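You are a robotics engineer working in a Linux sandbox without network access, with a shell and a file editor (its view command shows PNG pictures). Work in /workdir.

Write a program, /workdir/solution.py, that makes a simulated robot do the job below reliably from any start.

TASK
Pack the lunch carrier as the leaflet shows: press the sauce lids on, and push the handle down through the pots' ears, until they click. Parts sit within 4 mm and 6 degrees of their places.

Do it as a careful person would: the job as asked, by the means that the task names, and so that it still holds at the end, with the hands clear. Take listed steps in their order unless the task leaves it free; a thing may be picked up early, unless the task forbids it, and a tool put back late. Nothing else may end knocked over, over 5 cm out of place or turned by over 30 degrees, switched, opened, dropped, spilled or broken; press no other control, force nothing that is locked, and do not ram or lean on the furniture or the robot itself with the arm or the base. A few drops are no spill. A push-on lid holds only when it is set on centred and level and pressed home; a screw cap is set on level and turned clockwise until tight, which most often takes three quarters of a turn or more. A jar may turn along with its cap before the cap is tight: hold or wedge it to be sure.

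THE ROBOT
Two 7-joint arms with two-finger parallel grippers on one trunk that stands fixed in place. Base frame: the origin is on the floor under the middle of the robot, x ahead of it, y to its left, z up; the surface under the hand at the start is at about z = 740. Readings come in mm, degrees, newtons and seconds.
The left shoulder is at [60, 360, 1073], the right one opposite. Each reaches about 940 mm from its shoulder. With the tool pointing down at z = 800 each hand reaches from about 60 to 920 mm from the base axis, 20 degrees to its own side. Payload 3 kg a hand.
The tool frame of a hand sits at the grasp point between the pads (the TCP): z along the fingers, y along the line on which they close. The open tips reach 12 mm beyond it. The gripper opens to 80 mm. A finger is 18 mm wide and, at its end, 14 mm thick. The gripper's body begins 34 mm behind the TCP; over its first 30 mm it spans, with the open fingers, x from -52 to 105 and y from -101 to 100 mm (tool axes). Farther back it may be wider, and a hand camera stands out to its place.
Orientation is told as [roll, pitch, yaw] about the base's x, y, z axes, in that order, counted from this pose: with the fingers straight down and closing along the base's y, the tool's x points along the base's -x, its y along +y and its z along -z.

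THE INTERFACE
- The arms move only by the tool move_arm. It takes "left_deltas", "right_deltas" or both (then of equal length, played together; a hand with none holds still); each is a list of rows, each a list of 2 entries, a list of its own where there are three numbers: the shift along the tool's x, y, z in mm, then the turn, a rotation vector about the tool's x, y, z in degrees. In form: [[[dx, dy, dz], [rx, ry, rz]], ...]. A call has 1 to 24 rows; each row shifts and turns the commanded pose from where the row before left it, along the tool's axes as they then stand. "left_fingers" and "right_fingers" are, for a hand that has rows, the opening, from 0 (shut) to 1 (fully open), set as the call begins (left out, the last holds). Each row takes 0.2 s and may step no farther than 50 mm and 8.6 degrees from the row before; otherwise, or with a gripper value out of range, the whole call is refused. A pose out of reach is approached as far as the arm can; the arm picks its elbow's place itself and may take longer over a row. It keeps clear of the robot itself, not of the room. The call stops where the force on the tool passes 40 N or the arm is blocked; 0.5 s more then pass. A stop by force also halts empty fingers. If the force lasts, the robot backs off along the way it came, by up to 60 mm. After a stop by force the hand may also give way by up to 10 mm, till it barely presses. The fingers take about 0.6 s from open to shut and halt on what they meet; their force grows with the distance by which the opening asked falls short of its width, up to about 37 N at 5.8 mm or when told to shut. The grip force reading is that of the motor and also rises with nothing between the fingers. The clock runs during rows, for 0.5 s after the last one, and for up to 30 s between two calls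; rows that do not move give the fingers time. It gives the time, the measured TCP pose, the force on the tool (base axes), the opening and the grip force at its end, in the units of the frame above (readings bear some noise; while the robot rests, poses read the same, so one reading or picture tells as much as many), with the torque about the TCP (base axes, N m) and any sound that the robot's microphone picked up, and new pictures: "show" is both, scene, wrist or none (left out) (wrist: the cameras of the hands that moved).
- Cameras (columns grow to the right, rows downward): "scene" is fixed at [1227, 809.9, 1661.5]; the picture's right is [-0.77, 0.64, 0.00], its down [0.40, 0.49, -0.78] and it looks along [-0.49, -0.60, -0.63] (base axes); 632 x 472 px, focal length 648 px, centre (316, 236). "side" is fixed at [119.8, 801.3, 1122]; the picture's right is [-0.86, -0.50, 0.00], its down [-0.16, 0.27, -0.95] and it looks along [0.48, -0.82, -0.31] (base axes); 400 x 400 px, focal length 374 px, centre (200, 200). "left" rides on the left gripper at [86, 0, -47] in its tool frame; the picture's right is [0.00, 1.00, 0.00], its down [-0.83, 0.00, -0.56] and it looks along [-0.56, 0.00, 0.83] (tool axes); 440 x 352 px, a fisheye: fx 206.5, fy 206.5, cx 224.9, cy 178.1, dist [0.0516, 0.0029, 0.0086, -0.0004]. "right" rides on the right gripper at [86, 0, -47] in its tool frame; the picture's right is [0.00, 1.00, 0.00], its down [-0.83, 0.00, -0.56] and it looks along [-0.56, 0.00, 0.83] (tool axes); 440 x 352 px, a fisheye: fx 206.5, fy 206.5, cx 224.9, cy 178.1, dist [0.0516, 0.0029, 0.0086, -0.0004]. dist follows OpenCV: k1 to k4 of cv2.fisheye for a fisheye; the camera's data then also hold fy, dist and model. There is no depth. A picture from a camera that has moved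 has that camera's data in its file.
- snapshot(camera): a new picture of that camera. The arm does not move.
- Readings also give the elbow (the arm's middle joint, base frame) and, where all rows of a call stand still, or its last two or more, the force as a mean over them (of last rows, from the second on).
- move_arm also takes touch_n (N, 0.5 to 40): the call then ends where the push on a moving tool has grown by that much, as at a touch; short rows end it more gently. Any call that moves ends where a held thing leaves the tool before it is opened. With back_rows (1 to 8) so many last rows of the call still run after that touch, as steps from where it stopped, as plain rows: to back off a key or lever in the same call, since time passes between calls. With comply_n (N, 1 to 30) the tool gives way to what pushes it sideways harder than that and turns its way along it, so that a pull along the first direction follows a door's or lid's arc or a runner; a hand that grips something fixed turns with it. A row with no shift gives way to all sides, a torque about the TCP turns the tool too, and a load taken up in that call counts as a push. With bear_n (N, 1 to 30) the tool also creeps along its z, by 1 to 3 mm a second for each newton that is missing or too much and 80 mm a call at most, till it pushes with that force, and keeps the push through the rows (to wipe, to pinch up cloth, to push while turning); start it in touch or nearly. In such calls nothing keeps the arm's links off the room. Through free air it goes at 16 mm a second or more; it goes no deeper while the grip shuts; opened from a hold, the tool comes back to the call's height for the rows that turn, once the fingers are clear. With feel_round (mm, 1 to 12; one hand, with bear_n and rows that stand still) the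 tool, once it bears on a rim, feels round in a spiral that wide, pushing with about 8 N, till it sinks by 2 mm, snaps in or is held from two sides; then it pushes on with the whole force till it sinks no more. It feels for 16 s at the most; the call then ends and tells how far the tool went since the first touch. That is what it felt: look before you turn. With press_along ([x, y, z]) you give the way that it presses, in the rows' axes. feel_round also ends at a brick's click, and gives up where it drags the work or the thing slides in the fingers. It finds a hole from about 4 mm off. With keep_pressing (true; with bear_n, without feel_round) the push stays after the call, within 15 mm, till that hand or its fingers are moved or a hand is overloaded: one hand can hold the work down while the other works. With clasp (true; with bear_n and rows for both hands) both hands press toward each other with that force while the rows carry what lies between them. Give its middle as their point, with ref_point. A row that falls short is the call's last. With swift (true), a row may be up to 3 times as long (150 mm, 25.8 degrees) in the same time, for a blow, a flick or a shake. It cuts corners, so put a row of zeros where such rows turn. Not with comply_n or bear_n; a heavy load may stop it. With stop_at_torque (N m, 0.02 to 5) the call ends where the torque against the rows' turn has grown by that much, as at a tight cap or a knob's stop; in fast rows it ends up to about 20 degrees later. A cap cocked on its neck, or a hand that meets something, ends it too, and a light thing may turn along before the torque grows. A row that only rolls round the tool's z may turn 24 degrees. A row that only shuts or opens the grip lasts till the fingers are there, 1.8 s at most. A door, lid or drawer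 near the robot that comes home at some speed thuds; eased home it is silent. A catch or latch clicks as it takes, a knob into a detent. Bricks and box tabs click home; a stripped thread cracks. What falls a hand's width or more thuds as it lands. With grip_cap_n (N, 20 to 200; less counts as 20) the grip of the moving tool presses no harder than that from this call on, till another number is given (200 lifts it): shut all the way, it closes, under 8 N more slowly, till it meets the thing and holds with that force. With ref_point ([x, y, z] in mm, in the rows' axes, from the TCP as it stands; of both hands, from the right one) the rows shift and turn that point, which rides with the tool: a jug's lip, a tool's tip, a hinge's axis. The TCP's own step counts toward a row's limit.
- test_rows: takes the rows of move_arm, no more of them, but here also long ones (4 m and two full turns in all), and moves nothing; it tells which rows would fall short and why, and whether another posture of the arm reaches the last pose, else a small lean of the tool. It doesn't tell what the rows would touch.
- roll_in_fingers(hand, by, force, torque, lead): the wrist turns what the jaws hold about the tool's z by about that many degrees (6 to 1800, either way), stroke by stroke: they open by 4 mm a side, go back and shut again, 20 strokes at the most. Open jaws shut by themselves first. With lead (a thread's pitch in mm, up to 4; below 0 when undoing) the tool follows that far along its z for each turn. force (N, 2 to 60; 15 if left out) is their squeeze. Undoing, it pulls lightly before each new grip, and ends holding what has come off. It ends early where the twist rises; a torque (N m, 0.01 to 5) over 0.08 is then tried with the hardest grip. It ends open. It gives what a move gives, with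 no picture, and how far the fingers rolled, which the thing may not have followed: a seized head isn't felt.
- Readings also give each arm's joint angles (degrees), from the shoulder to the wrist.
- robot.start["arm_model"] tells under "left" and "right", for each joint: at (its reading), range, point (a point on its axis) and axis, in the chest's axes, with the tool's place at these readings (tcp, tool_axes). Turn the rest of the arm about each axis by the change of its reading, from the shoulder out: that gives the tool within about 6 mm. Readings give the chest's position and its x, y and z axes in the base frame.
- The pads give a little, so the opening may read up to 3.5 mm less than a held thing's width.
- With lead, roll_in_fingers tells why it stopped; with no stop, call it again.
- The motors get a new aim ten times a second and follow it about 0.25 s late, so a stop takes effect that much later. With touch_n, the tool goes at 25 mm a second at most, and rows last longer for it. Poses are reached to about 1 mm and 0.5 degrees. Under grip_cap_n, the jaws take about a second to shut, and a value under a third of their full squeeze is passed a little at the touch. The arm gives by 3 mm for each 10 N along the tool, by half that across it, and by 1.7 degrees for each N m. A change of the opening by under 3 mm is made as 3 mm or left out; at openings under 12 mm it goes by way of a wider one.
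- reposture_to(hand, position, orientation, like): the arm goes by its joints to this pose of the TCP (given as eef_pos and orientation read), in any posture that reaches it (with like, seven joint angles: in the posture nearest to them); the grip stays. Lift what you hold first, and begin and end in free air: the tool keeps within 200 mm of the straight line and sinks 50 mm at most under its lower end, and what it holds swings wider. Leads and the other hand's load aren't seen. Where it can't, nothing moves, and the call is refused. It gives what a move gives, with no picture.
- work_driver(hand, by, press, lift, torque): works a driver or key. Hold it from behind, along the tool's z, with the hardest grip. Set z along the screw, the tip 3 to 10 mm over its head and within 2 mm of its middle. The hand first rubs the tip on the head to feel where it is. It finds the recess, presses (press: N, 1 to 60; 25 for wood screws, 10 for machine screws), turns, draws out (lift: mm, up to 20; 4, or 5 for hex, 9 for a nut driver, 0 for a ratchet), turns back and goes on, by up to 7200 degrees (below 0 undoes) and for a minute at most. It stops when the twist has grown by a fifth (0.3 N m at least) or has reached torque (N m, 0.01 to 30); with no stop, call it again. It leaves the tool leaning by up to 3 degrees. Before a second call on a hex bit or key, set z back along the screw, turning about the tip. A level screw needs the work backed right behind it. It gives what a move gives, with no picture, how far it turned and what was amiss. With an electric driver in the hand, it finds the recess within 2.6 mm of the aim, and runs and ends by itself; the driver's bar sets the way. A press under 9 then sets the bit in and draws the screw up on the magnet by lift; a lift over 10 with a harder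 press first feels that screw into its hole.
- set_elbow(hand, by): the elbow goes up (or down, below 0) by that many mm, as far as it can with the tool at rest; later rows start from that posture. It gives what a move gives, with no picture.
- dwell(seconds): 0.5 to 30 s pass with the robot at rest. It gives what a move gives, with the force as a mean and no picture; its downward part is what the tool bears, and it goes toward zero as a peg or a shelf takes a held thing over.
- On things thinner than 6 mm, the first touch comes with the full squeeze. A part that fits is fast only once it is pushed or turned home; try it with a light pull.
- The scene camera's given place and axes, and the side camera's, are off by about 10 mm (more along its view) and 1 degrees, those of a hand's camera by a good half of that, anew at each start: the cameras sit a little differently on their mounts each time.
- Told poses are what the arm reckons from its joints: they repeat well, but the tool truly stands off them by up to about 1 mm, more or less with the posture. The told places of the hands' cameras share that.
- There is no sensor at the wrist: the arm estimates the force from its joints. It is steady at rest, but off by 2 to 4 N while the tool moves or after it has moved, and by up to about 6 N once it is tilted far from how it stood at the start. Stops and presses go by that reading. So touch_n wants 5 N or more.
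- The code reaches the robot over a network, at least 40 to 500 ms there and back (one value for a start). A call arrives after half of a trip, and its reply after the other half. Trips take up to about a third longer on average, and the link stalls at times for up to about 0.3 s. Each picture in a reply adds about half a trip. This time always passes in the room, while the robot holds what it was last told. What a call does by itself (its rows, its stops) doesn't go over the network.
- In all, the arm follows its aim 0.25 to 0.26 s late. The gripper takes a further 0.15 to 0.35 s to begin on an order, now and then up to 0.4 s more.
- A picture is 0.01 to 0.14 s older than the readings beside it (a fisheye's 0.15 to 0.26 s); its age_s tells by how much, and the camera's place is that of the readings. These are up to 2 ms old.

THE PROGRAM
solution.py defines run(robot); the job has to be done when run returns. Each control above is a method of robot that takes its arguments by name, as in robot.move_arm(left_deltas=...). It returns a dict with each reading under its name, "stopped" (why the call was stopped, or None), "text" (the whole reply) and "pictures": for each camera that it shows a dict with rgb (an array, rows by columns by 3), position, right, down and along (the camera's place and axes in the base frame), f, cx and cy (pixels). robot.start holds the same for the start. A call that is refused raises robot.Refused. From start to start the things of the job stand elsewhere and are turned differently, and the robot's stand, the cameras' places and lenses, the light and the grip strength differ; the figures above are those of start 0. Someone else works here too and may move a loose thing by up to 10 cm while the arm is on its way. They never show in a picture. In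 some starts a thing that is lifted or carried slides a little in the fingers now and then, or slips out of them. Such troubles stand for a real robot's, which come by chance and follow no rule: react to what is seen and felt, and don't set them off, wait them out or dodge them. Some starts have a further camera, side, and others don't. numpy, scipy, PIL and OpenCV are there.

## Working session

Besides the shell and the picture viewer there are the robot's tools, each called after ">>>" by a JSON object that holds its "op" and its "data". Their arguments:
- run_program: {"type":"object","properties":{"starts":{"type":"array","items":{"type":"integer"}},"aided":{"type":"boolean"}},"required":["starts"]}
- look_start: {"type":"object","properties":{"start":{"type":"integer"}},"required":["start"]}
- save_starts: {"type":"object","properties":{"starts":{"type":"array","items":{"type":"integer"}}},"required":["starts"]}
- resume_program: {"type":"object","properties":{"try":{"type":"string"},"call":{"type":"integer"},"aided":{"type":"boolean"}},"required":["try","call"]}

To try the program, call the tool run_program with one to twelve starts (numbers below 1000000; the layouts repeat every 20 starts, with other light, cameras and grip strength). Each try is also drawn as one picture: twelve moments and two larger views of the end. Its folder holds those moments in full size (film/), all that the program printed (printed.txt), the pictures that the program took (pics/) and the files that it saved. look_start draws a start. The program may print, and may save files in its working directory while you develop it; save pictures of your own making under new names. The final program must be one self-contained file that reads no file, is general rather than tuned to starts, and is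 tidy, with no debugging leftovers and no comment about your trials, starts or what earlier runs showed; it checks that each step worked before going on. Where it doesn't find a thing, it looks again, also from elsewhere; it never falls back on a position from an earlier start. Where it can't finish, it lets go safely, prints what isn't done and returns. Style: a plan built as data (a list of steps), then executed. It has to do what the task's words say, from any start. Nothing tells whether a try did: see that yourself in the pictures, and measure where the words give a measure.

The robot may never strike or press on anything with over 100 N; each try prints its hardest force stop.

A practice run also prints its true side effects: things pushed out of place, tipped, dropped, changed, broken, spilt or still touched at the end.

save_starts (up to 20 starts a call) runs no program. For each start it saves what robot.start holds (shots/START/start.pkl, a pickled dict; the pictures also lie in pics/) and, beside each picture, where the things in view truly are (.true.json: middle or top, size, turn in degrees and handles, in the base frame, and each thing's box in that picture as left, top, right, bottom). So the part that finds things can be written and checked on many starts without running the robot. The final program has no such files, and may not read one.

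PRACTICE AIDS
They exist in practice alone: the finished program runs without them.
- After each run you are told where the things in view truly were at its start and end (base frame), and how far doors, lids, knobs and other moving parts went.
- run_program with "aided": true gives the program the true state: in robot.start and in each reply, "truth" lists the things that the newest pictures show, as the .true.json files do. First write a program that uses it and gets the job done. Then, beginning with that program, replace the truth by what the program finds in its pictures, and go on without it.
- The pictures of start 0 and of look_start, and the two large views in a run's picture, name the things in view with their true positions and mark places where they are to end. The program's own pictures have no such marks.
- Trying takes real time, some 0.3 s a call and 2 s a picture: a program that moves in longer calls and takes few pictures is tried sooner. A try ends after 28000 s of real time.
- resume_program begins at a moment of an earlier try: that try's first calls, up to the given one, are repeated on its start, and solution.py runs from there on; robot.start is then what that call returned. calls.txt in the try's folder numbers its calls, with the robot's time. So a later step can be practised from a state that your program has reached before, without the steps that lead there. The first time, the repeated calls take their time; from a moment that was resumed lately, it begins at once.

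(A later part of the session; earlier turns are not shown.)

```bash
cd /workdir/dev; ls; wc -l src/*; cat mk.sh lg.sh rs.sh
```

```text
base.py
cal1.py
cal2.py
cal3.py
camlib.py
col2.py
colstat.py
devlog.py
ds.py
exp1.py
exp2.py
exp3.py
exp4.py
exp5.py
hd1.py
hd2.py
leaf.py
lg.sh
m.py
meas1.py
mk.sh
mock.py
mont.py
mounts.pkl
off.py
old
q.py
rec.py
rs.sh
seats.pkl
shp.py
shp2.py
shp3.py
src
src_015
t1.py
t10.py
t11.py
t12.py
t13.py
t14.py
t2.py
t3.py
t4.py
t5.py
t6.py
t7.py
t8.py
t9.py
t_board.py
t_cand.py
t_cup.py
t_err.py
t_hold.py
t_leaf.py
t_plan.py
t_route.py
t_scene.py
t_y.py
x_facet.py
yaw1.py
  126 src/10_geometry.py
  238 src/20_view.py
  182 src/30_things.py
  207 src/40_scene.py
  175 src/50_hand.py
  457 src/60_job.py
 1385 total
#!/bin/bash
# mk.sh [extra files]: build solution.py
cd /workdir/dev; cat src/*.py "$@" > /workdir/solution.py; python3 -m py_compile /workdir/solution.py
#!/bin/bash
# lg.sh run start : condensed log
grep -v '^   #' /workdir/runs/$1_start$2/log.txt | grep -v 'STATE\|TAG set\|TAG inspect\|SCENE\|FOLLOW True' | sed 's/  */ /g' | cut -c1-${3:-150}
#!/bin/bash
# rs.sh run n : build a solution that resumes from state n of a run
echo "_resume('/workdir/runs/$1/state_$2.pkl')" > /tmp/res.py; /workdir/dev/mk.sh devlog.py /tmp/res.py
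```

```bash
cd /workdir/dev; cat src/10_* src/20_* src/30_*
```

```text
import copy
import itertools
from dataclasses import dataclass, replace

import cv2
import numpy as np
from scipy.ndimage import gaussian_filter1d
from scipy.optimize import linear_sum_assignment
from scipy.spatial.transform import Rotation

# ---------------------------------------------------------------- geometry

UP = np.array([0.0, 0.0, 1.0])
FINGERS_DOWN = np.diag([-1.0, 1.0, -1.0])


def vec(*values):
    return np.array(values, float)


def length(v):
    return np.linalg.norm(v, axis=-1)


def unit(v):
    return v / np.maximum(length(v), 1e-9)[..., None]


def heading(degrees):
    """Level unit vector(s) at this angle from the x axis."""
    a = np.radians(degrees)
    return np.stack([np.cos(a), np.sin(a), np.zeros_like(a)], -1)


def bearing(v):
    return float(np.degrees(np.arctan2(v[1], v[0])))


def wrap(degrees, period=360.0):
    return (degrees + period / 2) % period - period / 2


def turn(rotation_vector):
    """Rotation matrix of a rotation vector given in degrees."""
    return Rotation.from_rotvec(np.array(rotation_vector, float), degrees=True).as_matrix()


def turn_of(matrix):
    return Rotation.from_matrix(matrix).as_rotvec(degrees=True)


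def angle_between(a, b):
    return float(np.degrees(np.arccos(np.clip(unit(a) @ unit(b), -1, 1))))


def swing(a, b):
    """The least rotation that takes direction a to direction b."""
    return turn(unit(np.cross(a, b)) * angle_between(a, b))


def attitude(yaw=0.0, pitch=0.0, roll=0.0):
    """Tool axes for an orientation as the robot tells it."""
    return Rotation.from_euler("xyz", [roll, pitch, yaw], degrees=True).as_matrix() @ FINGERS_DOWN


def apart(a, b):
    """Distance between two places as seen from above."""
    return float(np.hypot(a[0] - b[0], a[1] - b[1]))


class Pose:
    """A place with three axes; `pose @ x` carries a pose or points out of its frame."""

    def __init__(self, place=(0, 0, 0), axes=np.eye(3)):
        self.place, self.axes = np.array(place, float), axes

    def __matmul__(self, other):
        if isinstance(other, Pose):
            return Pose(self @ other.place, self.axes @ other.axes)
        return other @ self.axes.T + self.place

    @property
    def inverse(self):
        return Pose(-self.place @ self.axes, self.axes.T)

    @property
    def axis(self):
        return self.axes[:, 2]

    @property
    def tilt(self):
        return angle_between(self.axis, UP)

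    @property
    def yaw(self):
        return bearing(self.axes[:, 0])

    def shifted(self, shift):
        return Pose(self.place + shift, self.axes)

    def at_height(self, z):
        return Pose((*self.place[:2], z), self.axes)

    def turned(self, degrees):
        """Turned about its own axis."""
        return Pose(self.place, self.axes @ turn(UP * degrees))

    def nudged(self, change):
        """Shifted and turned in its own frame by six numbers."""
        return self @ Pose(change[:3], turn(change[3:6]))


def upright(place, yaw=0.0):
    return Pose(place, turn(UP * yaw))


def solve(misfits, start, spread, scale):
    """Robust least squares; each unknown is expected within its `spread` of zero."""
    x, loose = start.copy(), np.flatnonzero(spread)
    for _ in range(5):
        now = misfits(x)
        slopes = np.stack([(misfits(x + 0.01 * step) - now) / 0.01 for step in np.eye(len(x))[loose]], 1)
        weighted = slopes.T * 0.5 / (1 + (now / scale) ** 2)
        firmness = 1 / spread[loose] ** 2
        x[loose] -= np.linalg.solve(weighted @ slopes + np.diag(firmness), weighted @ now + firmness * x[loose])
    return x


# ---------------------------------------------------------------- pictures

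class Lens:
    """What is known of one hand's camera: its true seat and its colour balance."""

    WOOD = vec(140, 104, 69)

    def __init__(self):
        self.seat = np.zeros(6)
        self.gain = np.ones(3, np.float32)

    def balance(self, views):
        rgb = np.concatenate([view.rgb[:240].reshape(-1, 3) for view in views]) + 1
        r, g, b = rgb.T
        wood = (g > 0.5 * r) & (g < 0.9 * r) & (b > 0.3 * g) & (b < 0.72 * g) & (r > 45)
        if wood.sum() > 2000:
            self.gain = (self.WOOD / np.median(rgb[wood], 0)).astype(np.float32)


class View:
    """One picture of a hand's fisheye camera, with the hand's pose at that moment."""

    def __init__(self, picture, hand_pose, gap, lens):
        self.hand_pose, self.gap, self.lens = hand_pose, gap, lens
        self.rgb = cv2.GaussianBlur(picture["rgb"].astype(np.float32), (0, 0), 0.7)
        u, _, vt = np.linalg.svd(np.stack([picture[key] for key in ("right", "down", "along")], 1))
        self.told = Pose(picture["position"], u @ vt)
        self.focal = vec(picture["f"], picture["fy"])
        self.centre = vec(picture["cx"], picture["cy"])
        self.bend = np.append(np.array(picture["dist"], float)[::-1], 1.0)
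        self.covered = np.zeros(self.rgb.shape[:2], np.uint8)
        self.reseat()

    def reseat(self):
        self.camera = self.told.nudged(self.lens.seat)

    def at(self, hand_pose):
        """The same view with the hand elsewhere; at Pose() places count in the tool's frame."""
        view = copy.copy(self)
        view.camera, view.hand_pose = hand_pose @ self.hand_pose.inverse @ self.camera, hand_pose
        return view

    def behind(self, blocks):
        """The same view, without the parts of the picture that these blocks cover."""
        view = copy.copy(self)
        view.covered = np.zeros_like(self.covered)
        for block in blocks:
            cv2.fillConvexPoly(view.covered, cv2.convexHull(self.project(block.points).astype(np.int32)), 1)
        view.covered = cv2.dilate(view.covered, np.ones((9, 9)))
        return view

    def project(self, points):
        q = (points - self.camera.place) @ self.camera.axes
        off = np.hypot(q[..., 0], q[..., 1])
        angle = np.arctan2(off, q[..., 2])
        bent = angle * np.polyval(self.bend, np.minimum(angle, 1.4) ** 2)
        return self.centre + self.focal * q[..., :2] * (bent / np.maximum(off, 1e-9))[..., None]

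    def sees(self, points, margin=2.0):
        """Which points are in the picture and not behind the hand's own fingers or body."""
        uv = self.project(points)
        seen = (uv > 2).all(-1) & (uv < vec(*self.rgb.shape[1::-1]) - 3).all(-1)
        column, row = np.moveaxis((uv * seen[..., None]).astype(int), -1, 0)
        seen &= (length(uv - self.centre) < 1.08 * self.focal[0]) & (self.covered[row, column] == 0)
        to_tool = self.hand_pose.inverse
        eye, q = to_tool @ self.camera.place, to_tool @ points
        for x in (21.0, 9.0, 0.0, -9.0):
            part = (eye[0] - x) / np.maximum(eye[0] - q[..., 0], 1e-6)
            y, z = (eye[k] + part * (q[..., k] - eye[k]) for k in (1, 2))
            out = np.abs(y) - self.gap / 2
            finger = (z < 12 + margin) & (out > -margin) & (out < 18 - 0.35 * z + margin)
            seen &= ~((z < margin - 32 if x > 10 else finger) & (part < 1))
        return seen

    def clarity(self, points):
        """About 1 for a place seen from straight above at 300 mm; less from afar or aslant."""
        ray = self.camera.place - points
        return 300 * ray[..., 2] ** 2 / length(ray) ** 3

    def pixels(self, uv):
        """White-balanced colours at these picture places."""
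        flat = uv.reshape(-1, uv.shape[-2], 2).astype(np.float32)
        rgb = cv2.remap(self.rgb, flat, None, cv2.INTER_LINEAR, borderMode=cv2.BORDER_REPLICATE)
        return rgb.reshape(uv.shape[:-1] + (3,)) * self.lens.gain + 1.0

    def colours(self, points):
        return self.pixels(self.project(points))


def darkness(rgb):
    return -0.5 * np.log(rgb.mean(-1) + 10)


def hue(rgb):
    """Two numbers that tell a colour whatever the light's strength."""
    logs = np.log(rgb + 3)
    return logs[..., 1:] - logs[..., :2]


def like(colour):
    return lambda rgb: -length(hue(rgb) - colour)


def redness(low, high, sign=1):
    return lambda rgb: sign * 2 * np.clip(-hue(rgb)[..., 0], low, high)


def yellowness(rgb):
    return 0.5 * np.log(np.maximum(rgb[..., 1] - rgb[..., 2], 0) + 15)


def greyness(rgb):
    return -2 * np.clip(length(hue(rgb)), 0.12, 0.4)


def tint(colour, *tolerance):
    """A test of colours that gives 1 for this hue and 0 for others."""
    return lambda rgb: np.exp(-length((hue(rgb) - colour) / vec(*tolerance)) ** 4)


def black(rgb):
    return np.clip((75 - rgb.max(-1)) / 20, 0, 1) * (length(hue(rgb)) < 0.25)


# ---------------------------------------------------------------- outlines

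class Sweep:
    """One side of the outline of a convex section drawn along a line or round an axis.

    `feature` maps colours to a value that falls on leaving the section; with None any
    change of colour counts as its edge.
    """

    def __init__(self, corners, along, side, feature, radial=None):
        self.corners, self.along, self.side = corners, along, side
        self.feature, self.radial = feature, radial

    def silhouette(self, eye):
        """The outline's points as seen from `eye`, and the way out of the section at each."""
        points = self.corners.mean(1)
        for _ in range(2):
            out = unit(np.cross(points - eye, self.along))
            if self.radial is not None:
                out *= np.sign((out * self.radial).sum(-1))[:, None]
            out *= self.side
            farthest = np.einsum("nkc,nc->nk", self.corners, out).argmax(1)
            points = self.corners[np.arange(len(out)), farthest]
        return points, out


def ring(section, side, feature, count=60):
    """Outer (1) or inner (-1) outline of a section of (radius, height) corners."""
    radial, (radius, height) = heading(np.arange(count) * 360.0 / count), vec(*section).T
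    corners = radial[:, None] * radius[:, None] + UP * height[:, None]
    return Sweep(corners, np.cross(UP, radial), side, feature, radial)


def oval(radius, height, wide, tall):
    return [(radius + wide * x, height + tall * z) for x, z, _ in heading(np.arange(0, 360, 7.5))]


def bar(start, end, corners, feature, count=24):
    """Both long outlines of a straight bar whose section has these corners."""
    spine = np.linspace(start, end, count)
    along = np.tile(unit(spine[-1] - spine[0]), (count, 1))
    return [Sweep(spine[:, None] + vec(*corners), along, side, feature) for side in (1, -1)]


class Edges:
    """The edges that one view shows within `reach` pixels of a sweep's outline."""

    def __init__(self, view, sweep, pose, reach):
        self.view, self.sweep = view, sweep
        self.points, out = sweep.silhouette(pose.inverse @ view.camera.place)
        uv = view.project(pose @ self.points)
        along = unit(view.project(pose @ (self.points + 0.3 * sweep.along)) - uv)
        self.normal = along[:, ::-1] * vec(1, -1)
        self.normal *= np.sign(((view.project(pose @ (self.points + 0.3 * out)) - uv) * self.normal).sum(-1))[:, None]
        steps = np.arange(-reach - 3, reach + 3.1, 0.5)
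        line = uv[:, None] + steps[:, None] * self.normal[:, None]
        rgb = sum(view.pixels(line + k * along[:, None]) for k in (-1, 0, 1)) / 3
        change, steps, rows = rgb[:, :-4] - rgb[:, 4:], steps[2:-2], np.arange(len(uv))
        if sweep.feature:
            fall = sweep.feature(rgb[:, :-4]) - sweep.feature(rgb[:, 4:])
        else:
            fall = 0.5 * length(change) / (rgb[:, 2:-2].mean(-1) + 30)
        best = 4 + (fall * (1 - 0.5 * (steps / (reach + 1)) ** 2))[:, 4:-4].argmax(1)
        near = best[:, None] + np.arange(-4, 5)
        slope = np.einsum("nkc,nc->nk", change[rows[:, None], near], change[rows, best])
        weight = np.maximum(slope - 0.6 * slope.max(1, keepdims=True), 1e-9)
        self.found = uv + ((weight * steps[near]).sum(1) / weight.sum(1))[:, None] * self.normal
        self.visible = view.sees(pose @ self.points)
        self.good = self.visible & (fall[rows, best] > 0.05)

    def misfit(self, pose):
        """Pixels by which the outline, at this pose, lies outside the edges found."""
        return ((self.view.project(pose @ self.points) - self.found) * self.normal).sum(-1)[self.good]


def agreement(edges, pose):
    """The share of the visible outline that lies on an edge."""
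    hits = sum(np.exp(-(e.misfit(pose) / 1.5) ** 2).sum() for e in edges)
    return hits / max(sum(e.visible.sum() for e in edges), 20)


def fit(outline, guess, views, spread, reaches=(12, 7, 4, 2.5, 2)):
    """Moves a pose till the outline lies on the pictures' edges; gives it and its agreement."""
    change = np.zeros(6)
    for reach in reaches:
        edges = [Edges(view, sweep, guess.nudged(change), reach) for view in views for sweep in outline]

        def misfits(x):
            pose = guess.nudged(x)
            return np.concatenate([e.misfit(pose) for e in edges])

        change = solve(misfits, change, vec(*spread), max(0.6, reach / 5))
    pose = guess.nudged(change)
    return pose, agreement(edges, pose)


def ridge(start, end, count):
    """Points along a thin bright edge, each with the direction across it."""
    points = np.linspace(start, end, count)
    return np.stack([points, np.tile(unit(np.cross(points[-1] - points[0], UP)), (count, 1))], 1)


def fit_yaw(ridges, pose, views, within):
    """Turns a pose about its axis till its ridges lie on bright lines."""
    yaws = np.arange(-within, within + 0.1, 0.25)
    across = np.stack([ridges[:, 0] + step * ridges[:, 1] for step in (-2.6, 0, 2.6)])
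    points = pose @ np.einsum("yij,snj->syni", turn(UP * yaws[:, None]), across)
    contrast = np.zeros(len(yaws))
    for view in views:
        left, middle, right = darkness(view.colours(points))
        contrast += (np.clip((left + right) / 2 - middle, -0.1, 0.1) * view.sees(points[1])).mean(1)
    return pose.turned(yaws[gaussian_filter1d(contrast, 3).argmax()])


# ---------------------------------------------------------------- the carrier's parts

TABLE, BOARD = 740.0, 748.0


@dataclass
class Block:
    """A solid under a flat top: a box with rounded corners or, with `wall`, only its wall."""

    top: Pose
    half: tuple = (0.0, 0.0)
    radius: float = 0.0
    wall: float = 0.0
    depth: float = np.inf

    @property
    def points(self):
        ways = heading(np.arange(7.5, 360, 15) if self.radius else np.arange(45, 360, 90))
        rim = np.sign(ways) * (*self.half, 0) + self.radius * ways
        return self.top @ np.concatenate([rim - depth * UP for depth in np.linspace(0, self.depth, 2 + int(self.depth // 40))])

    def beside(self, points):
        out = np.abs((self.top.inverse @ points)[..., :2]) - self.half
        return length(np.maximum(out, 0)) + np.minimum(out.max(-1), 0) - self.radius

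    def distance(self, points):
        beside, above = self.beside(points), (points - self.top.place) @ self.top.axis
        if self.wall:
            beside = np.abs(beside) - self.wall / 2
        return np.maximum(beside, np.maximum(above, -self.depth - above))


def disc(radius, height, x=0.0, wall=0.0):
    return Block(Pose((x, 0, height)), radius=radius, wall=wall, depth=height)


def box(x, half_x, half_y, height, depth=None):
    return Block(Pose((x, 0, height)), (half_x, half_y), depth=depth or height)


def pinches(height, leans, offset):
    """Leaning tool poses across a round thing, off its middle, that keep clear of a pot's wall."""
    return [Pose((offset * way, 0, height), attitude(0, lean * way)) for lean in leans for way in (1, -1)]


@dataclass
class Patch:
    """An area of one colour by which something is spotted from above."""

    test: object
    height: float = 0.0
    radius: float = 0.0
    half: tuple = (0.0, 0.0)
    yaws: tuple = (0,)


@dataclass(eq=False)
class Kind:
    """How one kind of part looks and is held. Lengths are in its own frame, z up from its underside."""

    name: str
    count: int
    radius: float           # of a circle round all of it
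    foot: float             # radius of the face it stands on
    patch: Patch
    outline: list
    blocks: list
    grips: list             # tool poses that hold it
    width: float            # what the fingers read when they hold it
    margin: float = 11.0    # how much wider they open to take it
    squeeze: float = 20.0
    drop: float = 0.0       # how far over its place it is let go, where the fingers can't go deeper
    play: tuple = (4, 4, 4, 6, 6, 0)    # how far its pose may be off from where it is expected
    near: float = 3.0       # how near to its place it is brought
    crown: tuple = ()       # further outlines, which show only away from the board
    round: bool = True      # if not, only a half turn leaves it looking the same
    ridges: np.ndarray = None
    wall: object = None     # colour test of its outer wall

    def turnings(self, pose):
        return [pose.turned(degrees) for degrees in range(0, 360, 15 if self.round else 180)]

    def aligned(self, pose, other):
        """`pose`, turned as near to `other` as leaves the part looking the same."""
        yaw = (pose.inverse @ other).yaw
        return pose.turned(yaw if self.round else yaw - wrap(yaw, 180))

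    def blocks_at(self, pose):
        return [replace(block, top=pose @ block.top) for block in self.blocks]


WOOD = tint((-0.27, -0.35), 0.13, 0.22)
GREY = tint((0.0, 0.0), 0.12, 0.14)
TABLE_TOP = tint((0.19, 0.15), 0.1, 0.12)
BOARD_PATCH = Patch(lambda rgb: WOOD(rgb) - TABLE_TOP(rgb), half=(160, 430), yaws=range(-6, 7))
LEAFLET_PATCH = Patch(lambda rgb: GREY(rgb) - TABLE_TOP(rgb), half=(25, 220), yaws=range(-24, 25, 2))

POTATO = Kind(
    "potato", 4, radius=19.5, foot=0, patch=Patch(tint((-0.42, 0.16), 0.22, 0.25), 20, 17),
    outline=[ring(oval(0, 16.2, 19.2, 17.5), 1, like((-0.42, 0.16)), 36)],
    blocks=[disc(19.5, 33)], grips=pinches(24.5, (7, 14, 25), 5), width=37.3, drop=10,
    play=(4, 4, 4, 0, 0, 0))

CORN = Kind(
    "corn slice", 4, radius=19, foot=18, patch=Patch(tint((-0.11, -0.31), 0.1, 0.2), 20, 17),
    outline=[ring([(18.55, 3), (18.55, 24)], 1, None, 36)], crown=[ring([(18.55, 24.5)], 1, yellowness, 36)],
    blocks=[disc(19, 26)], grips=pinches(27, (7, 14, 25), 5), width=35.6, drop=7.5)

CUP = Kind(
    "sauce cup", 2, radius=23, foot=19, patch=Patch(tint((-1.05, -0.12), 0.45, 0.3), 20, 19),
    outline=[ring([(19.9, 1), (23.1, 28.6)], 1, None, 36),
             ring([(21, 23.7), (21.4, 28.4)], -1, redness(0.2, 0.7, -1), 36)],
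    blocks=[disc(23, 28)], grips=pinches(30, (5, 10, 20), 4.5), width=44.8)

SAUCE_LID = Kind(
    "sauce lid", 2, radius=25.5, foot=25, patch=Patch(tint((-0.66, -0.55), 0.22, 0.42), 8, 24),
    outline=[ring([(25.5, 0.7), (25.5, 9.2)], 1, redness(0.2, 0.52), 36)],
    blocks=[disc(25.5, 9)], grips=[Pose(12.8 * UP, attitude())], width=49.4)

EARS = np.concatenate(
    [ridge((x * 77.5, -9, 46), (x * 77.5, 9, 46), 10) for x in (1, -1)]
    + [ridge((x * 69, y, 46), (x * 76, y, 46), 5) for x in (1, -1) for y in (11.2, -11.2)])
DIVIDERS = np.concatenate([ridge(10 * way + 22 * UP, 56 * way + 22 * UP, 10) for way in heading(vec(0, 90, 180, 270))])
RINGS = np.array([(24.2 * way + vec(x, 0, 12.5), way) for x in (30, -30) for way in heading(np.arange(0, 360, 18))])
STOREY = 45.0

RED_LID = Kind(
    "red lid", 1, radius=66, foot=62, patch=Patch(tint((-1.05, -0.05), 0.4, 0.25), 8, 60),
    outline=[ring([(61, 10.2)], 1, redness(0.2, 0.8)),
             ring([(11.4, 11.3), (11.7, 31)], 1, redness(0.2, 0.8, -1), 24)],
    blocks=[disc(66, 11), disc(12.5, 31)], grips=[Pose(26 * UP, attitude())], width=23.8, squeeze=200)


def pot(name, wall, ridges, fittings):
    """A pot, ears along its x. It is held by the middle of one of its wall's 16 flats, which squares it."""
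    return Kind(
        name, 1, radius=80, foot=58, patch=Patch(GREY, 44, 62),
        outline=[ring(oval(64.6, 47.6, 1.6, 2.45), side, darkness) for side in (1, -1)],
        blocks=[disc(64.3, 50, wall=3.6), disc(64, 4.5), box(72, 7, 12.5, 46), box(-72, 7, 12.5, 46), *fittings],
        grips=[Pose(64 * heading(at) + 42 * UP, attitude(at + way))
               for at in np.arange(33.75, 150, 22.5) for way in (90, -90)],
        width=2.2, margin=20, squeeze=200, play=(4, 4, 3, 3, 3, 0), near=2.3, round=False,
        ridges=np.concatenate([EARS, ridges]), wall=wall)


QUARTERED = [box(0, 63, 1.5, 22), box(0, 1.5, 63, 22)]
BLUE_POT = pot("blue pot", tint((0.25, 0.5), 0.35, 0.35), DIVIDERS, QUARTERED)
YELLOW_POT = pot("yellow pot", tint((-0.3, -1.3), 0.25, 0.6), DIVIDERS, QUARTERED)
GREEN_POT = pot("green pot", tint((0.5, -0.5), 0.5, 0.45), RINGS, [disc(24.2, 12.5, x, 2.5) for x in (30, -30)])

# The handle's frame sits in the middle of its bar, x along the bar, the legs reaching down its z.
LYING = np.array([[0.0, 0.0, 1.0], [1.0, 0.0, 0.0], [0.0, 1.0, 0.0]])
LEG = [(x, y, 0) for x in (-1.5, 1.5) for y in (-7.8, 7.8)]
HANDLE = Kind(
    "handle", 1, radius=80, foot=0, patch=Patch(black, 8, half=(7, 39), yaws=range(0, 180, 10)),
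    outline=[*bar((72.5, 0, -8), (72.5, 0, -155), LEG, greyness), *bar((-72.5, 0, -8), (-72.5, 0, -155), LEG, greyness),
             *bar((-36, 0, 0), (36, 0, 0), [(0, y, z) for y in (-6.6, 6.6) for z in (-7.6, 7.6)], darkness, 14)],
    blocks=[box(0, 74, 8, 2, 4), box(0, 40, 8, 8, 16), box(72.5, 1.5, 8, 2, 175), box(-72.5, 1.5, 8, 2, 175)],
    grips=[Pose((x, 8.5, -22), LYING.T @ attitude(0, 35)) for x in (72.5, -72.5)],
    width=2.4, margin=19, squeeze=200, play=(3, 4, 4, 4, 1.5, 1.5), round=False)

POTS = (BLUE_POT, YELLOW_POT, GREEN_POT)
KINDS = (*POTS, RED_LID, HANDLE, POTATO, CORN, CUP, SAUCE_LID)


@dataclass(eq=False)
class Thing:
    kind: Kind
    pose: Pose
    packed: bool = False    # it is in or on the carrier
    done: bool = False      # and was found to be in its place

    @property
    def blocks(self):
        return self.kind.blocks_at(self.pose)

    @property
    def opening(self):
        """In a pot there is less room for the fingers."""
        return self.kind.width + self.kind.margin - 5 * self.packed
```

```bash
cd /workdir/dev; cat src/40_* src/50_*
```

```text
# ---------------------------------------------------------------- finding things

SURE = 0.45     # the agreement from which a fitted outline is believed


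class Chart:
    """Several views, laid over each other on level planes round a place."""

    CELL = 3.0

    def __init__(self, views, middle=(660, -150), half=(300, 720)):
        x, y = (np.arange(m - h, m + h, self.CELL) for m, h in zip(middle, half))
        self.grid = np.stack([*np.meshgrid(x, y, indexing="ij"), np.zeros((len(x), len(y)))], -1)
        self.views, self.planes = views, {}

    def share(self, test, z):
        """How well each cell at height z passes a colour test; clear views count most."""
        if z not in self.planes:
            points = self.grid + z * UP
            weights = [view.sees(points) * view.clarity(points) ** 4 for view in self.views]
            self.planes[z] = [view.colours(points) for view in self.views], weights / (sum(weights) + 1e-4)
        return sum(test(rgb) * weight for rgb, weight in zip(*self.planes[z])).astype(np.float32)

    def spots(self, patch, floor=BOARD, hidden=()):
        """Level poses at which the chart shows a patch, the likeliest first; none under `hidden`."""
        share, reach = self.share(patch.test, floor + patch.height), patch.radius + length(vec(*patch.half))
        steps = np.arange(-((reach + 24) // self.CELL), (reach + 24) // self.CELL + 1) * self.CELL
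        cells, scores = np.stack(np.broadcast_arrays(steps[:, None], steps, 0.0), -1), []
        for yaw in patch.yaws:
            out = Block(upright((0, 0, 0), yaw), patch.half, patch.radius).beside(cells)
            inside, around = (out > -24) & (out < 0), (out > patch.radius / 6) & (out < 21)
            scores.append(cv2.filter2D(share, -1, inside / inside.sum() - around / around.sum(),
                                       borderType=cv2.BORDER_CONSTANT))
        scores = np.array(scores)
        for block in hidden:
            scores[:, block.distance(self.grid + (floor + 2) * UP) < 0] = 0
        while scores.max() > 0.28:
            k, i, j = np.unravel_index(scores.argmax(), scores.shape)
            scores[:, length(self.grid - self.grid[i, j]) < 1.7 * reach] = 0
            yield upright(self.grid[i, j] + floor * UP, patch.yaws[k])


def clearest(views, place):
    """Those views that show a place best."""
    clear = {view: view.clarity(place) * (1 if view.sees(place, margin=6) else 0.1) for view in views}
    return [view for view in sorted(clear, key=clear.get)[-4:] if clear[view] >= 0.55 * max(clear.values())]


def measure(kind, guess, views, spread, yaw_within=5):
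    """Fits a part to the views; gives its pose and their agreement with it."""
    pose, agreed = fit(kind.outline, guess, views, spread)
    if yaw_within and kind.ridges is not None:
        pose = fit_yaw(kind.ridges, pose, views, yaw_within)
    return pose, agreed


def wall_share(kind, place, views):
    """How much of a pot's outer wall, where the views face it, has the colour of this kind."""
    outward = heading(np.arange(0, 360, 6))
    points, seen = place + 65 * outward + 22 * UP, [np.zeros(5)]
    for view in views:
        faced = view.sees(points) & ((unit(view.camera.place - points) * outward).sum(-1) > 0.3)
        seen.append(kind.wall(view.colours(points))[faced])
    return np.concatenate(seen).mean()


def rough_pots(views):
    """Where the pots stand, roughly, by a camera whose seat is not yet known."""
    fits = [fit(BLUE_POT.outline, spot, clearest(views, spot.place), (15, 15, 25, 0, 0, 0), (16, 10, 6, 4))
            for spot in itertools.islice(Chart(views).spots(BLUE_POT.patch), 8)]
    return [pose.at_height(BOARD) for pose, agreed in sorted(fits, key=lambda f: -f[1])[:len(POTS)] if agreed > 0.3]


def calibrate(lens, views):
    """Finds how a camera truly sits on its hand, from the pots' rims seen from many sides."""
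    pots = rough_pots(views)
    change = np.zeros(6 + 2 * len(pots))

    def apply(x):
        lens.seat = x[:6]
        for view in views:
            view.reseat()
        return [pose.shifted((*shift, 0)) for pose, shift in zip(pots, x[6:].reshape(-1, 2))]

    def misfits(x):
        return np.concatenate([e.misfit(pose) for group, pose in zip(edges, apply(x)) for e in group])

    if not pots:
        return False
    for reach in (16, 10, 6, 4, 3, 2):
        edges = [[Edges(view, sweep, pose, reach) for view in views for sweep in BLUE_POT.outline]
                 for pose in apply(change)]
        change = solve(misfits, change, np.repeat((10, 1, 20), (3, 3, len(change) - 6)), max(0.5, reach / 5))
    return max(agreement(group, pose) for group, pose in zip(edges, apply(change))) > SURE


class Scene:
    """What is known of the work place: the board, the leaflet and every part seen so far."""

    def __init__(self, board, leaflet_foot):
        self.board = Block(board, BOARD_PATCH.half)
        self.leaflet = Block(leaflet_foot @ Pose((-25, 0, 0), turn((0, -55, 0))) @ Pose((150, 0, 0)), (160, 230))
        self.things = []

    def all(self, kind):
        return [thing for thing in self.things if thing.kind is kind]

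    @property
    def top(self):
        """The pot or lid that is uppermost on the carrier."""
        return max((t for t in self.things if t.packed and t.kind in (*POTS, RED_LID)), key=lambda t: t.pose.place[2])

    def blocks(self, but=None):
        """All that a hand must keep off; fingertips may come close to the board and the table."""
        ground = [replace(self.board, top=self.board.top.shifted(-3 * UP)), Block(Pose((0, 0, TABLE - 3)), (3e3, 3e3))]
        return [*ground, self.leaflet, *(block for thing in self.things if thing is not but for block in thing.blocks)]

    def rests(self, kind, spot):
        """The ways in which a part may lie at a spot, each with how far its pose may be off."""
        if kind is HANDLE:
            return [(spot.at_height(BOARD + 8).turned(side) @ Pose(axes=LYING), (10, 0, 10, 0, 5, 0)) for side in (0, 180)]
        out, steps = self.board.beside(spot.place), 4 * np.eye(3)
        rests = [(spot.at_height(z), (8, 8, 0.5, 0.3, 0.3, 0))
                 for z, possible in ((BOARD, out < 8), (TABLE, out > kind.foot - 8)) if possible]
        if kind.foot and -20 < out < kind.foot + 8:
            outward = unit(self.board.beside(spot.place + steps) - self.board.beside(spot.place - steps))
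            tilt = np.arctan2(BOARD - TABLE, kind.foot + max(out - 0.3 * kind.patch.height, -3))
            place = spot.at_height(TABLE).place + np.sin(tilt) * (kind.foot * UP - kind.patch.height * outward)
            rests.append((Pose(place, turn(np.cross(UP, outward) * np.degrees(tilt))), (8, 8, 2, 6, 6, 0)))
        return rests

    def examine(self, kind, spot, views):
        """The best fit of a part that lies at a spot on the board or the table; a level one is favoured."""
        fits = [measure(kind, guess, views, spread, 90 if kind.wall else 0) for guess, spread in self.rests(kind, spot)]
        return max(fits, key=lambda f: f[1] - 0.04 * (abs(wrap(f[0].tilt, 90)) > 0.5))

    def sightings(self, kind, chart):
        """The poses of the loose parts of a kind that a chart shows, the surest first."""
        covers = [thing for thing in self.things if thing.kind in (*POTS, RED_LID) and (thing.packed or not kind.wall)]
        hidden = [self.leaflet] + [Block(thing.pose.shifted(50 * UP), radius=66) for thing in covers if thing.kind is not kind]
        fits = [self.examine(kind, spot, clearest(chart.views, spot.place))
                for spot in itertools.islice(chart.spots(kind.patch, hidden=hidden), kind.count + 3)
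                if not kind.wall or wall_share(kind, spot.place, chart.views) > 0.15
                or any(apart(spot.place, thing.pose.place) < 15 for thing in self.all(kind))]
        poses = []
        for pose, agreed in sorted(fits, key=lambda f: -f[1]):
            if agreed > SURE and all(apart(pose.place, other.place) > kind.radius for other in poses):
                poses.append(pose)
        return poses

    def notice(self, chart):
        """Brings the loose parts up to date from a chart; gives those that it shows."""
        seen = []
        for kind in KINDS:
            loose = [thing for thing in self.all(kind) if not thing.packed]
            unknown = kind.count - len(self.all(kind))
            poses = self.sightings(kind, chart)[:len(loose) + unknown] if loose or unknown else []
            loose += [Thing(kind, Pose()) for _ in range(len(poses) - len(loose))]
            gaps = np.array([[apart(pose.place, thing.pose.place) ** 0.5 for thing in loose] for pose in poses])
            for i, j in zip(*linear_sum_assignment(gaps.reshape(len(poses), len(loose)))):
                loose[j].pose = poses[i]
                seen.append(loose[j])
            self.things += [thing for thing in seen if thing not in self.things]
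        return seen

    def strays(self, kind, views):
        """The small parts that lie in the top pot without having been found in their places."""
        pot = self.top.pose
        done = [Block(thing.pose.shifted(50 * UP), radius=kind.radius) for thing in self.all(kind) if thing.done]
        for spot in Chart(views, pot.place, (90, 90)).spots(kind.patch, pot.place[2] + 15, done):
            fits = [fit(kind.outline + list(kind.crown), spot.at_height(pot.place[2] + z), views, kind.play)
                    for z in (4.5, 14, 23, 32)]
            pose, agreed = max(fits, key=lambda f: f[1])
            if agreed > SURE and apart(pose.place, pot.place) < 55:
                yield Thing(kind, pose, packed=True)

    def shift_carrier(self, change):
        for thing in self.things:
            if thing.packed:
                thing.pose = change @ thing.pose

    def follow_carrier(self, views, turning=True):
        """Measures the carrier by its top, looking round if it has moved; tells if it was found."""
        top, floor = self.top, self.top.pose.place[2]
        others = [Block(t.pose.shifted(200 * UP), radius=50) for t in self.things if t.kind.wall and not t.packed]
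        spots = Chart(views, top.pose.place, (160, 160)).spots(top.kind.patch, floor, others)
        for guess in itertools.chain([top.pose], itertools.islice(spots, 3)):
            pose, agreed = fit(top.kind.outline, guess, clearest(views, guess.place), (8, 8, 0, 0, 0, 0))
            if agreed > SURE:
                within = turning * (4 if apart(pose.place, top.pose.place) < 3 else 90)
                self.shift_carrier(Pose(pose.at_height(floor).place - top.pose.place))
                pot = top if top.kind.wall else self.all(GREEN_POT)[0]
                level = upright(pot.pose.place, pot.pose.yaw)
                self.shift_carrier(fit_yaw(pot.kind.ridges if pot is top else EARS, level, views, within) @ level.inverse)
                return True
        return False

    def free_places(self, thing):
        """Poses on the board at which a part can be set down, with room all round."""
        if thing.kind is HANDLE:
            return [thing.pose]
        half_x, half_y = vec(*self.board.half) - thing.kind.foot - 15
        places = self.board.top @ vec(*itertools.product(np.arange(-half_x, half_x, 25), np.arange(-half_y, half_y, 25), [0]))
        room = np.min([block.distance(places + 4 * UP) for block in self.blocks(thing)[2:]], 0) - thing.kind.radius
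        return [Pose(place) for place in places[room > min(45, room.max() - 10)]]


# ---------------------------------------------------------------- arms

class Mishap(Exception):
    """Something did not go as planned."""


def gripper(gap):
    """Points on the outside of the fingers and the hand's body, in the tool's frame."""
    points = []
    for z in (12, 3, -5, -10, -15, -21, -30):
        wide, thick = np.interp(-z, (5, 21), (9, 10.5)), np.interp(-z, (5, 21), (14, 26.5))
        steps = np.linspace(0, 1, 5 if z == 12 else 3)
        points += [((2 * x - 1) * wide, side * (gap / 2 + y * thick), z) for x in steps for y in steps for side in (1, -1)]
    for z, count in ((-32, 11), (-65, 5), (-120, 5)):
        points += itertools.product(np.linspace(-52, 35, count // 2 + 1), np.linspace(-100, 100, count), [z])
        points += itertools.product((58, 82, 105), (-25, 0, 25), [z])
    return vec(*points)


def crowding(points, blocks):
    """For each set of points: 0 in free air, more near the blocks, infinite where they touch."""
    low, high = points.min((0, 1)), points.max((0, 1))
    cost = np.zeros(len(points))
    for block in blocks:
        if block.distance((low + high) / 2) < length(high - low) / 2 + 15:
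            room = block.distance(points).min(-1)
            cost += np.where(room > 0.2, 30 * np.exp(-np.abs(room) / 3), np.inf)
    return cost


class Link:
    """The robot, with its latest reply and whether a click has been heard."""

    def __init__(self, robot):
        self.robot, self.reply, self.clicked = robot, robot.start, False

    def move_arm(self, **arguments):
        try:
            self.reply = self.robot.move_arm(**arguments)
        except self.robot.Refused as refusal:
            raise Mishap(f"a move was refused: {refusal}") from refusal
        self.clicked |= any(sound in str(self.reply.get("heard")) for sound in ("snap", "click"))
        return self.reply["stopped"]


class Hand:
    """One arm with its gripper and camera, moved by absolute poses."""

    STILL = [[0.0, 0.0, 0.0], [0.0, 0.0, 0.0]]

    def __init__(self, link, name):
        self.link, self.name = link, name
        self.side = 1 if name == "left" else -1
        self.shoulder = vec(*link.reply["chest position"]) + (60, 360 * self.side, 0)
        self.parking = Pose((480, 520 * self.side, 1040), attitude())
        self.lens = Lens()
        self.aim = self.pose                 # the commanded pose, from which the next rows count
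        self.load, self.held = None, None    # the thing in the fingers and its pose in the tool's frame
        self.view = None                     # the latest one

    def reading(self, key):
        return self.link.reply[f"{self.name}_{key}"]

    @property
    def pose(self):
        return Pose(self.reading("eef_pos"), attitude(*self.reading("orientation")[::-1]))

    @property
    def gap(self):
        return self.reading("finger_gap")

    def holds(self, kind):
        return abs(self.gap - kind.width) < min(0.6 * kind.width, 6) and self.reading("grasp_force") > 8

    def points(self, gap=None):
        """Points on the gripper and its load, in the tool's frame."""
        load = [block.points for block in self.load.kind.blocks_at(self.held)] if self.load else []
        return np.concatenate([gripper(max(self.gap, gap or 0)), *load])

    def lean_and_twist(self, pose):
        """The tool's lean from straight down, its yaw, and how far that is from the wrist's middle."""
        lean = swing(-UP, pose.axis)
        middle = bearing(pose.place - self.shoulder) - 45 * self.side
        twist = wrap(bearing(-(lean.T @ pose.axes)[:, 0]) - middle)
        return turn_of(lean), middle + twist, twist

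    def strain(self, pose):
        """How awkward a pose is for the arm; infinite if it is out of reach."""
        flange = pose.place - 207 * pose.axis - self.shoulder
        stretch = length(flange - 88 * unit(flange - (flange @ pose.axis) * pose.axis))
        lean, _, twist = self.lean_and_twist(pose)
        if not (290 < stretch < 705 and abs(twist) < 150 and length(lean) < 62):
            return np.inf
        return 8 * (stretch / 700) ** 8 + 6 * (twist / 150) ** 4 + length(lean) / 8

    def effort(self, pose):
        """How hard it is to get to a pose from where the hand is."""
        spin = self.lean_and_twist(pose)[1] - self.lean_and_twist(self.pose)[1]
        return self.strain(pose) + apart(pose.place, self.pose.place) / 10 + abs(spin) / 10

    def between(self, start, end, shares):
        """Poses on the way from one pose to another, turning the way that the wrist can."""
        (lean0, yaw0, _), (lean1, yaw1, _) = self.lean_and_twist(start), self.lean_and_twist(end)
        return [Pose(start.place + s * (end.place - start.place),
                     turn(lean0 + s * (lean1 - lean0)) @ attitude(yaw0 + s * (yaw1 - yaw0))) for s in shares]

    def rows(self, start, end, step):
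        """Rows of at most `step` mm from one pose to another, easing in and out."""
        (lean0, yaw0, _), (lean1, yaw1, _) = self.lean_and_twist(start), self.lean_and_twist(end)
        spin = length(lean1 - lean0) + abs(yaw1 - yaw0)
        count = int(max(length(end.place - start.place) / step, spin / min(8.2, step / 2))) + 1
        shares = np.cumsum([0.3, 0.7] + [1] * (count - 1) + [0.7, 0.3] if count > 2 else [1] * count)
        poses = [start] + self.between(start, end, shares / shares[-1])
        changes = [before.inverse @ after for before, after in zip(poses, poses[1:])]
        return [[change.place.tolist(), turn_of(change.axes).tolist()] for change in changes]

    def move(self, *path, step=40.0, gap=None, rest=0, **options):
        """Goes through the poses of `path`; gives why it was stopped, or None."""
        path, stopped = [self.aim, *path], None
        rows = [row for start, end in zip(path, path[1:]) for row in self.rows(start, end, step)] + [self.STILL] * rest
        if gap is not None:
            options[f"{self.name}_fingers"] = float(np.clip(gap / 80, 0, 1))
        while rows and not stopped:
            stopped = self.link.move_arm(**{f"{self.name}_deltas": rows[:24]}, **options)
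            rows = rows[24:]
        off = path[-1].inverse @ self.pose
        strayed = stopped or length(off.place) > 2.5 or length(turn_of(off.axes)) > 1.5
        self.aim = path[-1].nudged(np.append(off.place, turn_of(off.axes)) * (1 if strayed else 0.15))
        return stopped

    def go(self, *path, **options):
        """A move through free air, which has to arrive."""
        stopped = self.move(*path, **options)
        if stopped or length(self.pose.place - path[-1].place) > 15:
            raise Mishap(f"the {self.name} hand did not arrive: {stopped or 'out of reach'}")

    def feel(self, pose, force=7, step=5.0):
        """Goes slowly toward a pose till it touches something; gives how far short it ends."""
        way = unit(pose.place - self.aim.place)
        self.move(pose, step=step, touch_n=force)
        return (pose.place - self.pose.place) @ way

    def fingers(self, gap, **options):
        self.move(gap=gap, rest=5, **options)

    def backed(self, distance, pose=None):
        return (pose or self.aim) @ Pose((0, 0, -distance))

    def look(self):
        self.move(rest=1, show="wrist")
        self.view = View(self.link.reply["pictures"][self.name], self.pose, self.gap, self.lens)
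        return self.view

    def grasp(self, thing, held):
        """Shuts the fingers on a thing that has this pose in the tool's frame."""
        self.fingers(0, grip_cap_n=thing.kind.squeeze)
        if not self.holds(thing.kind):
            raise Mishap(f"the fingers missed the {thing.kind.name}")
        self.load, self.held = thing, held

    def check_hold(self, view):
        """Finds how far the load has slid up or down in the fingers; gives what the view shows past it."""
        kind = self.load.kind
        if not self.holds(kind):
            raise Mishap(f"the {kind.name} has slipped")
        slides = []
        for z in (0, -6, 6):
            pose, agreed = fit(kind.outline, self.held @ Pose(z * UP), [view.at(Pose())], (0.7, 0.7, 6, 0, 0, 0))
            slides.append((agreed - abs(z) / 60, (self.held.inverse @ pose).place[2]))
        agreed, slide = max(slides)
        if agreed > SURE - 0.1 and abs(slide) > 2:
            self.held = self.held @ Pose(slide * UP)
        return view.behind(kind.blocks_at(self.pose @ self.held))
```

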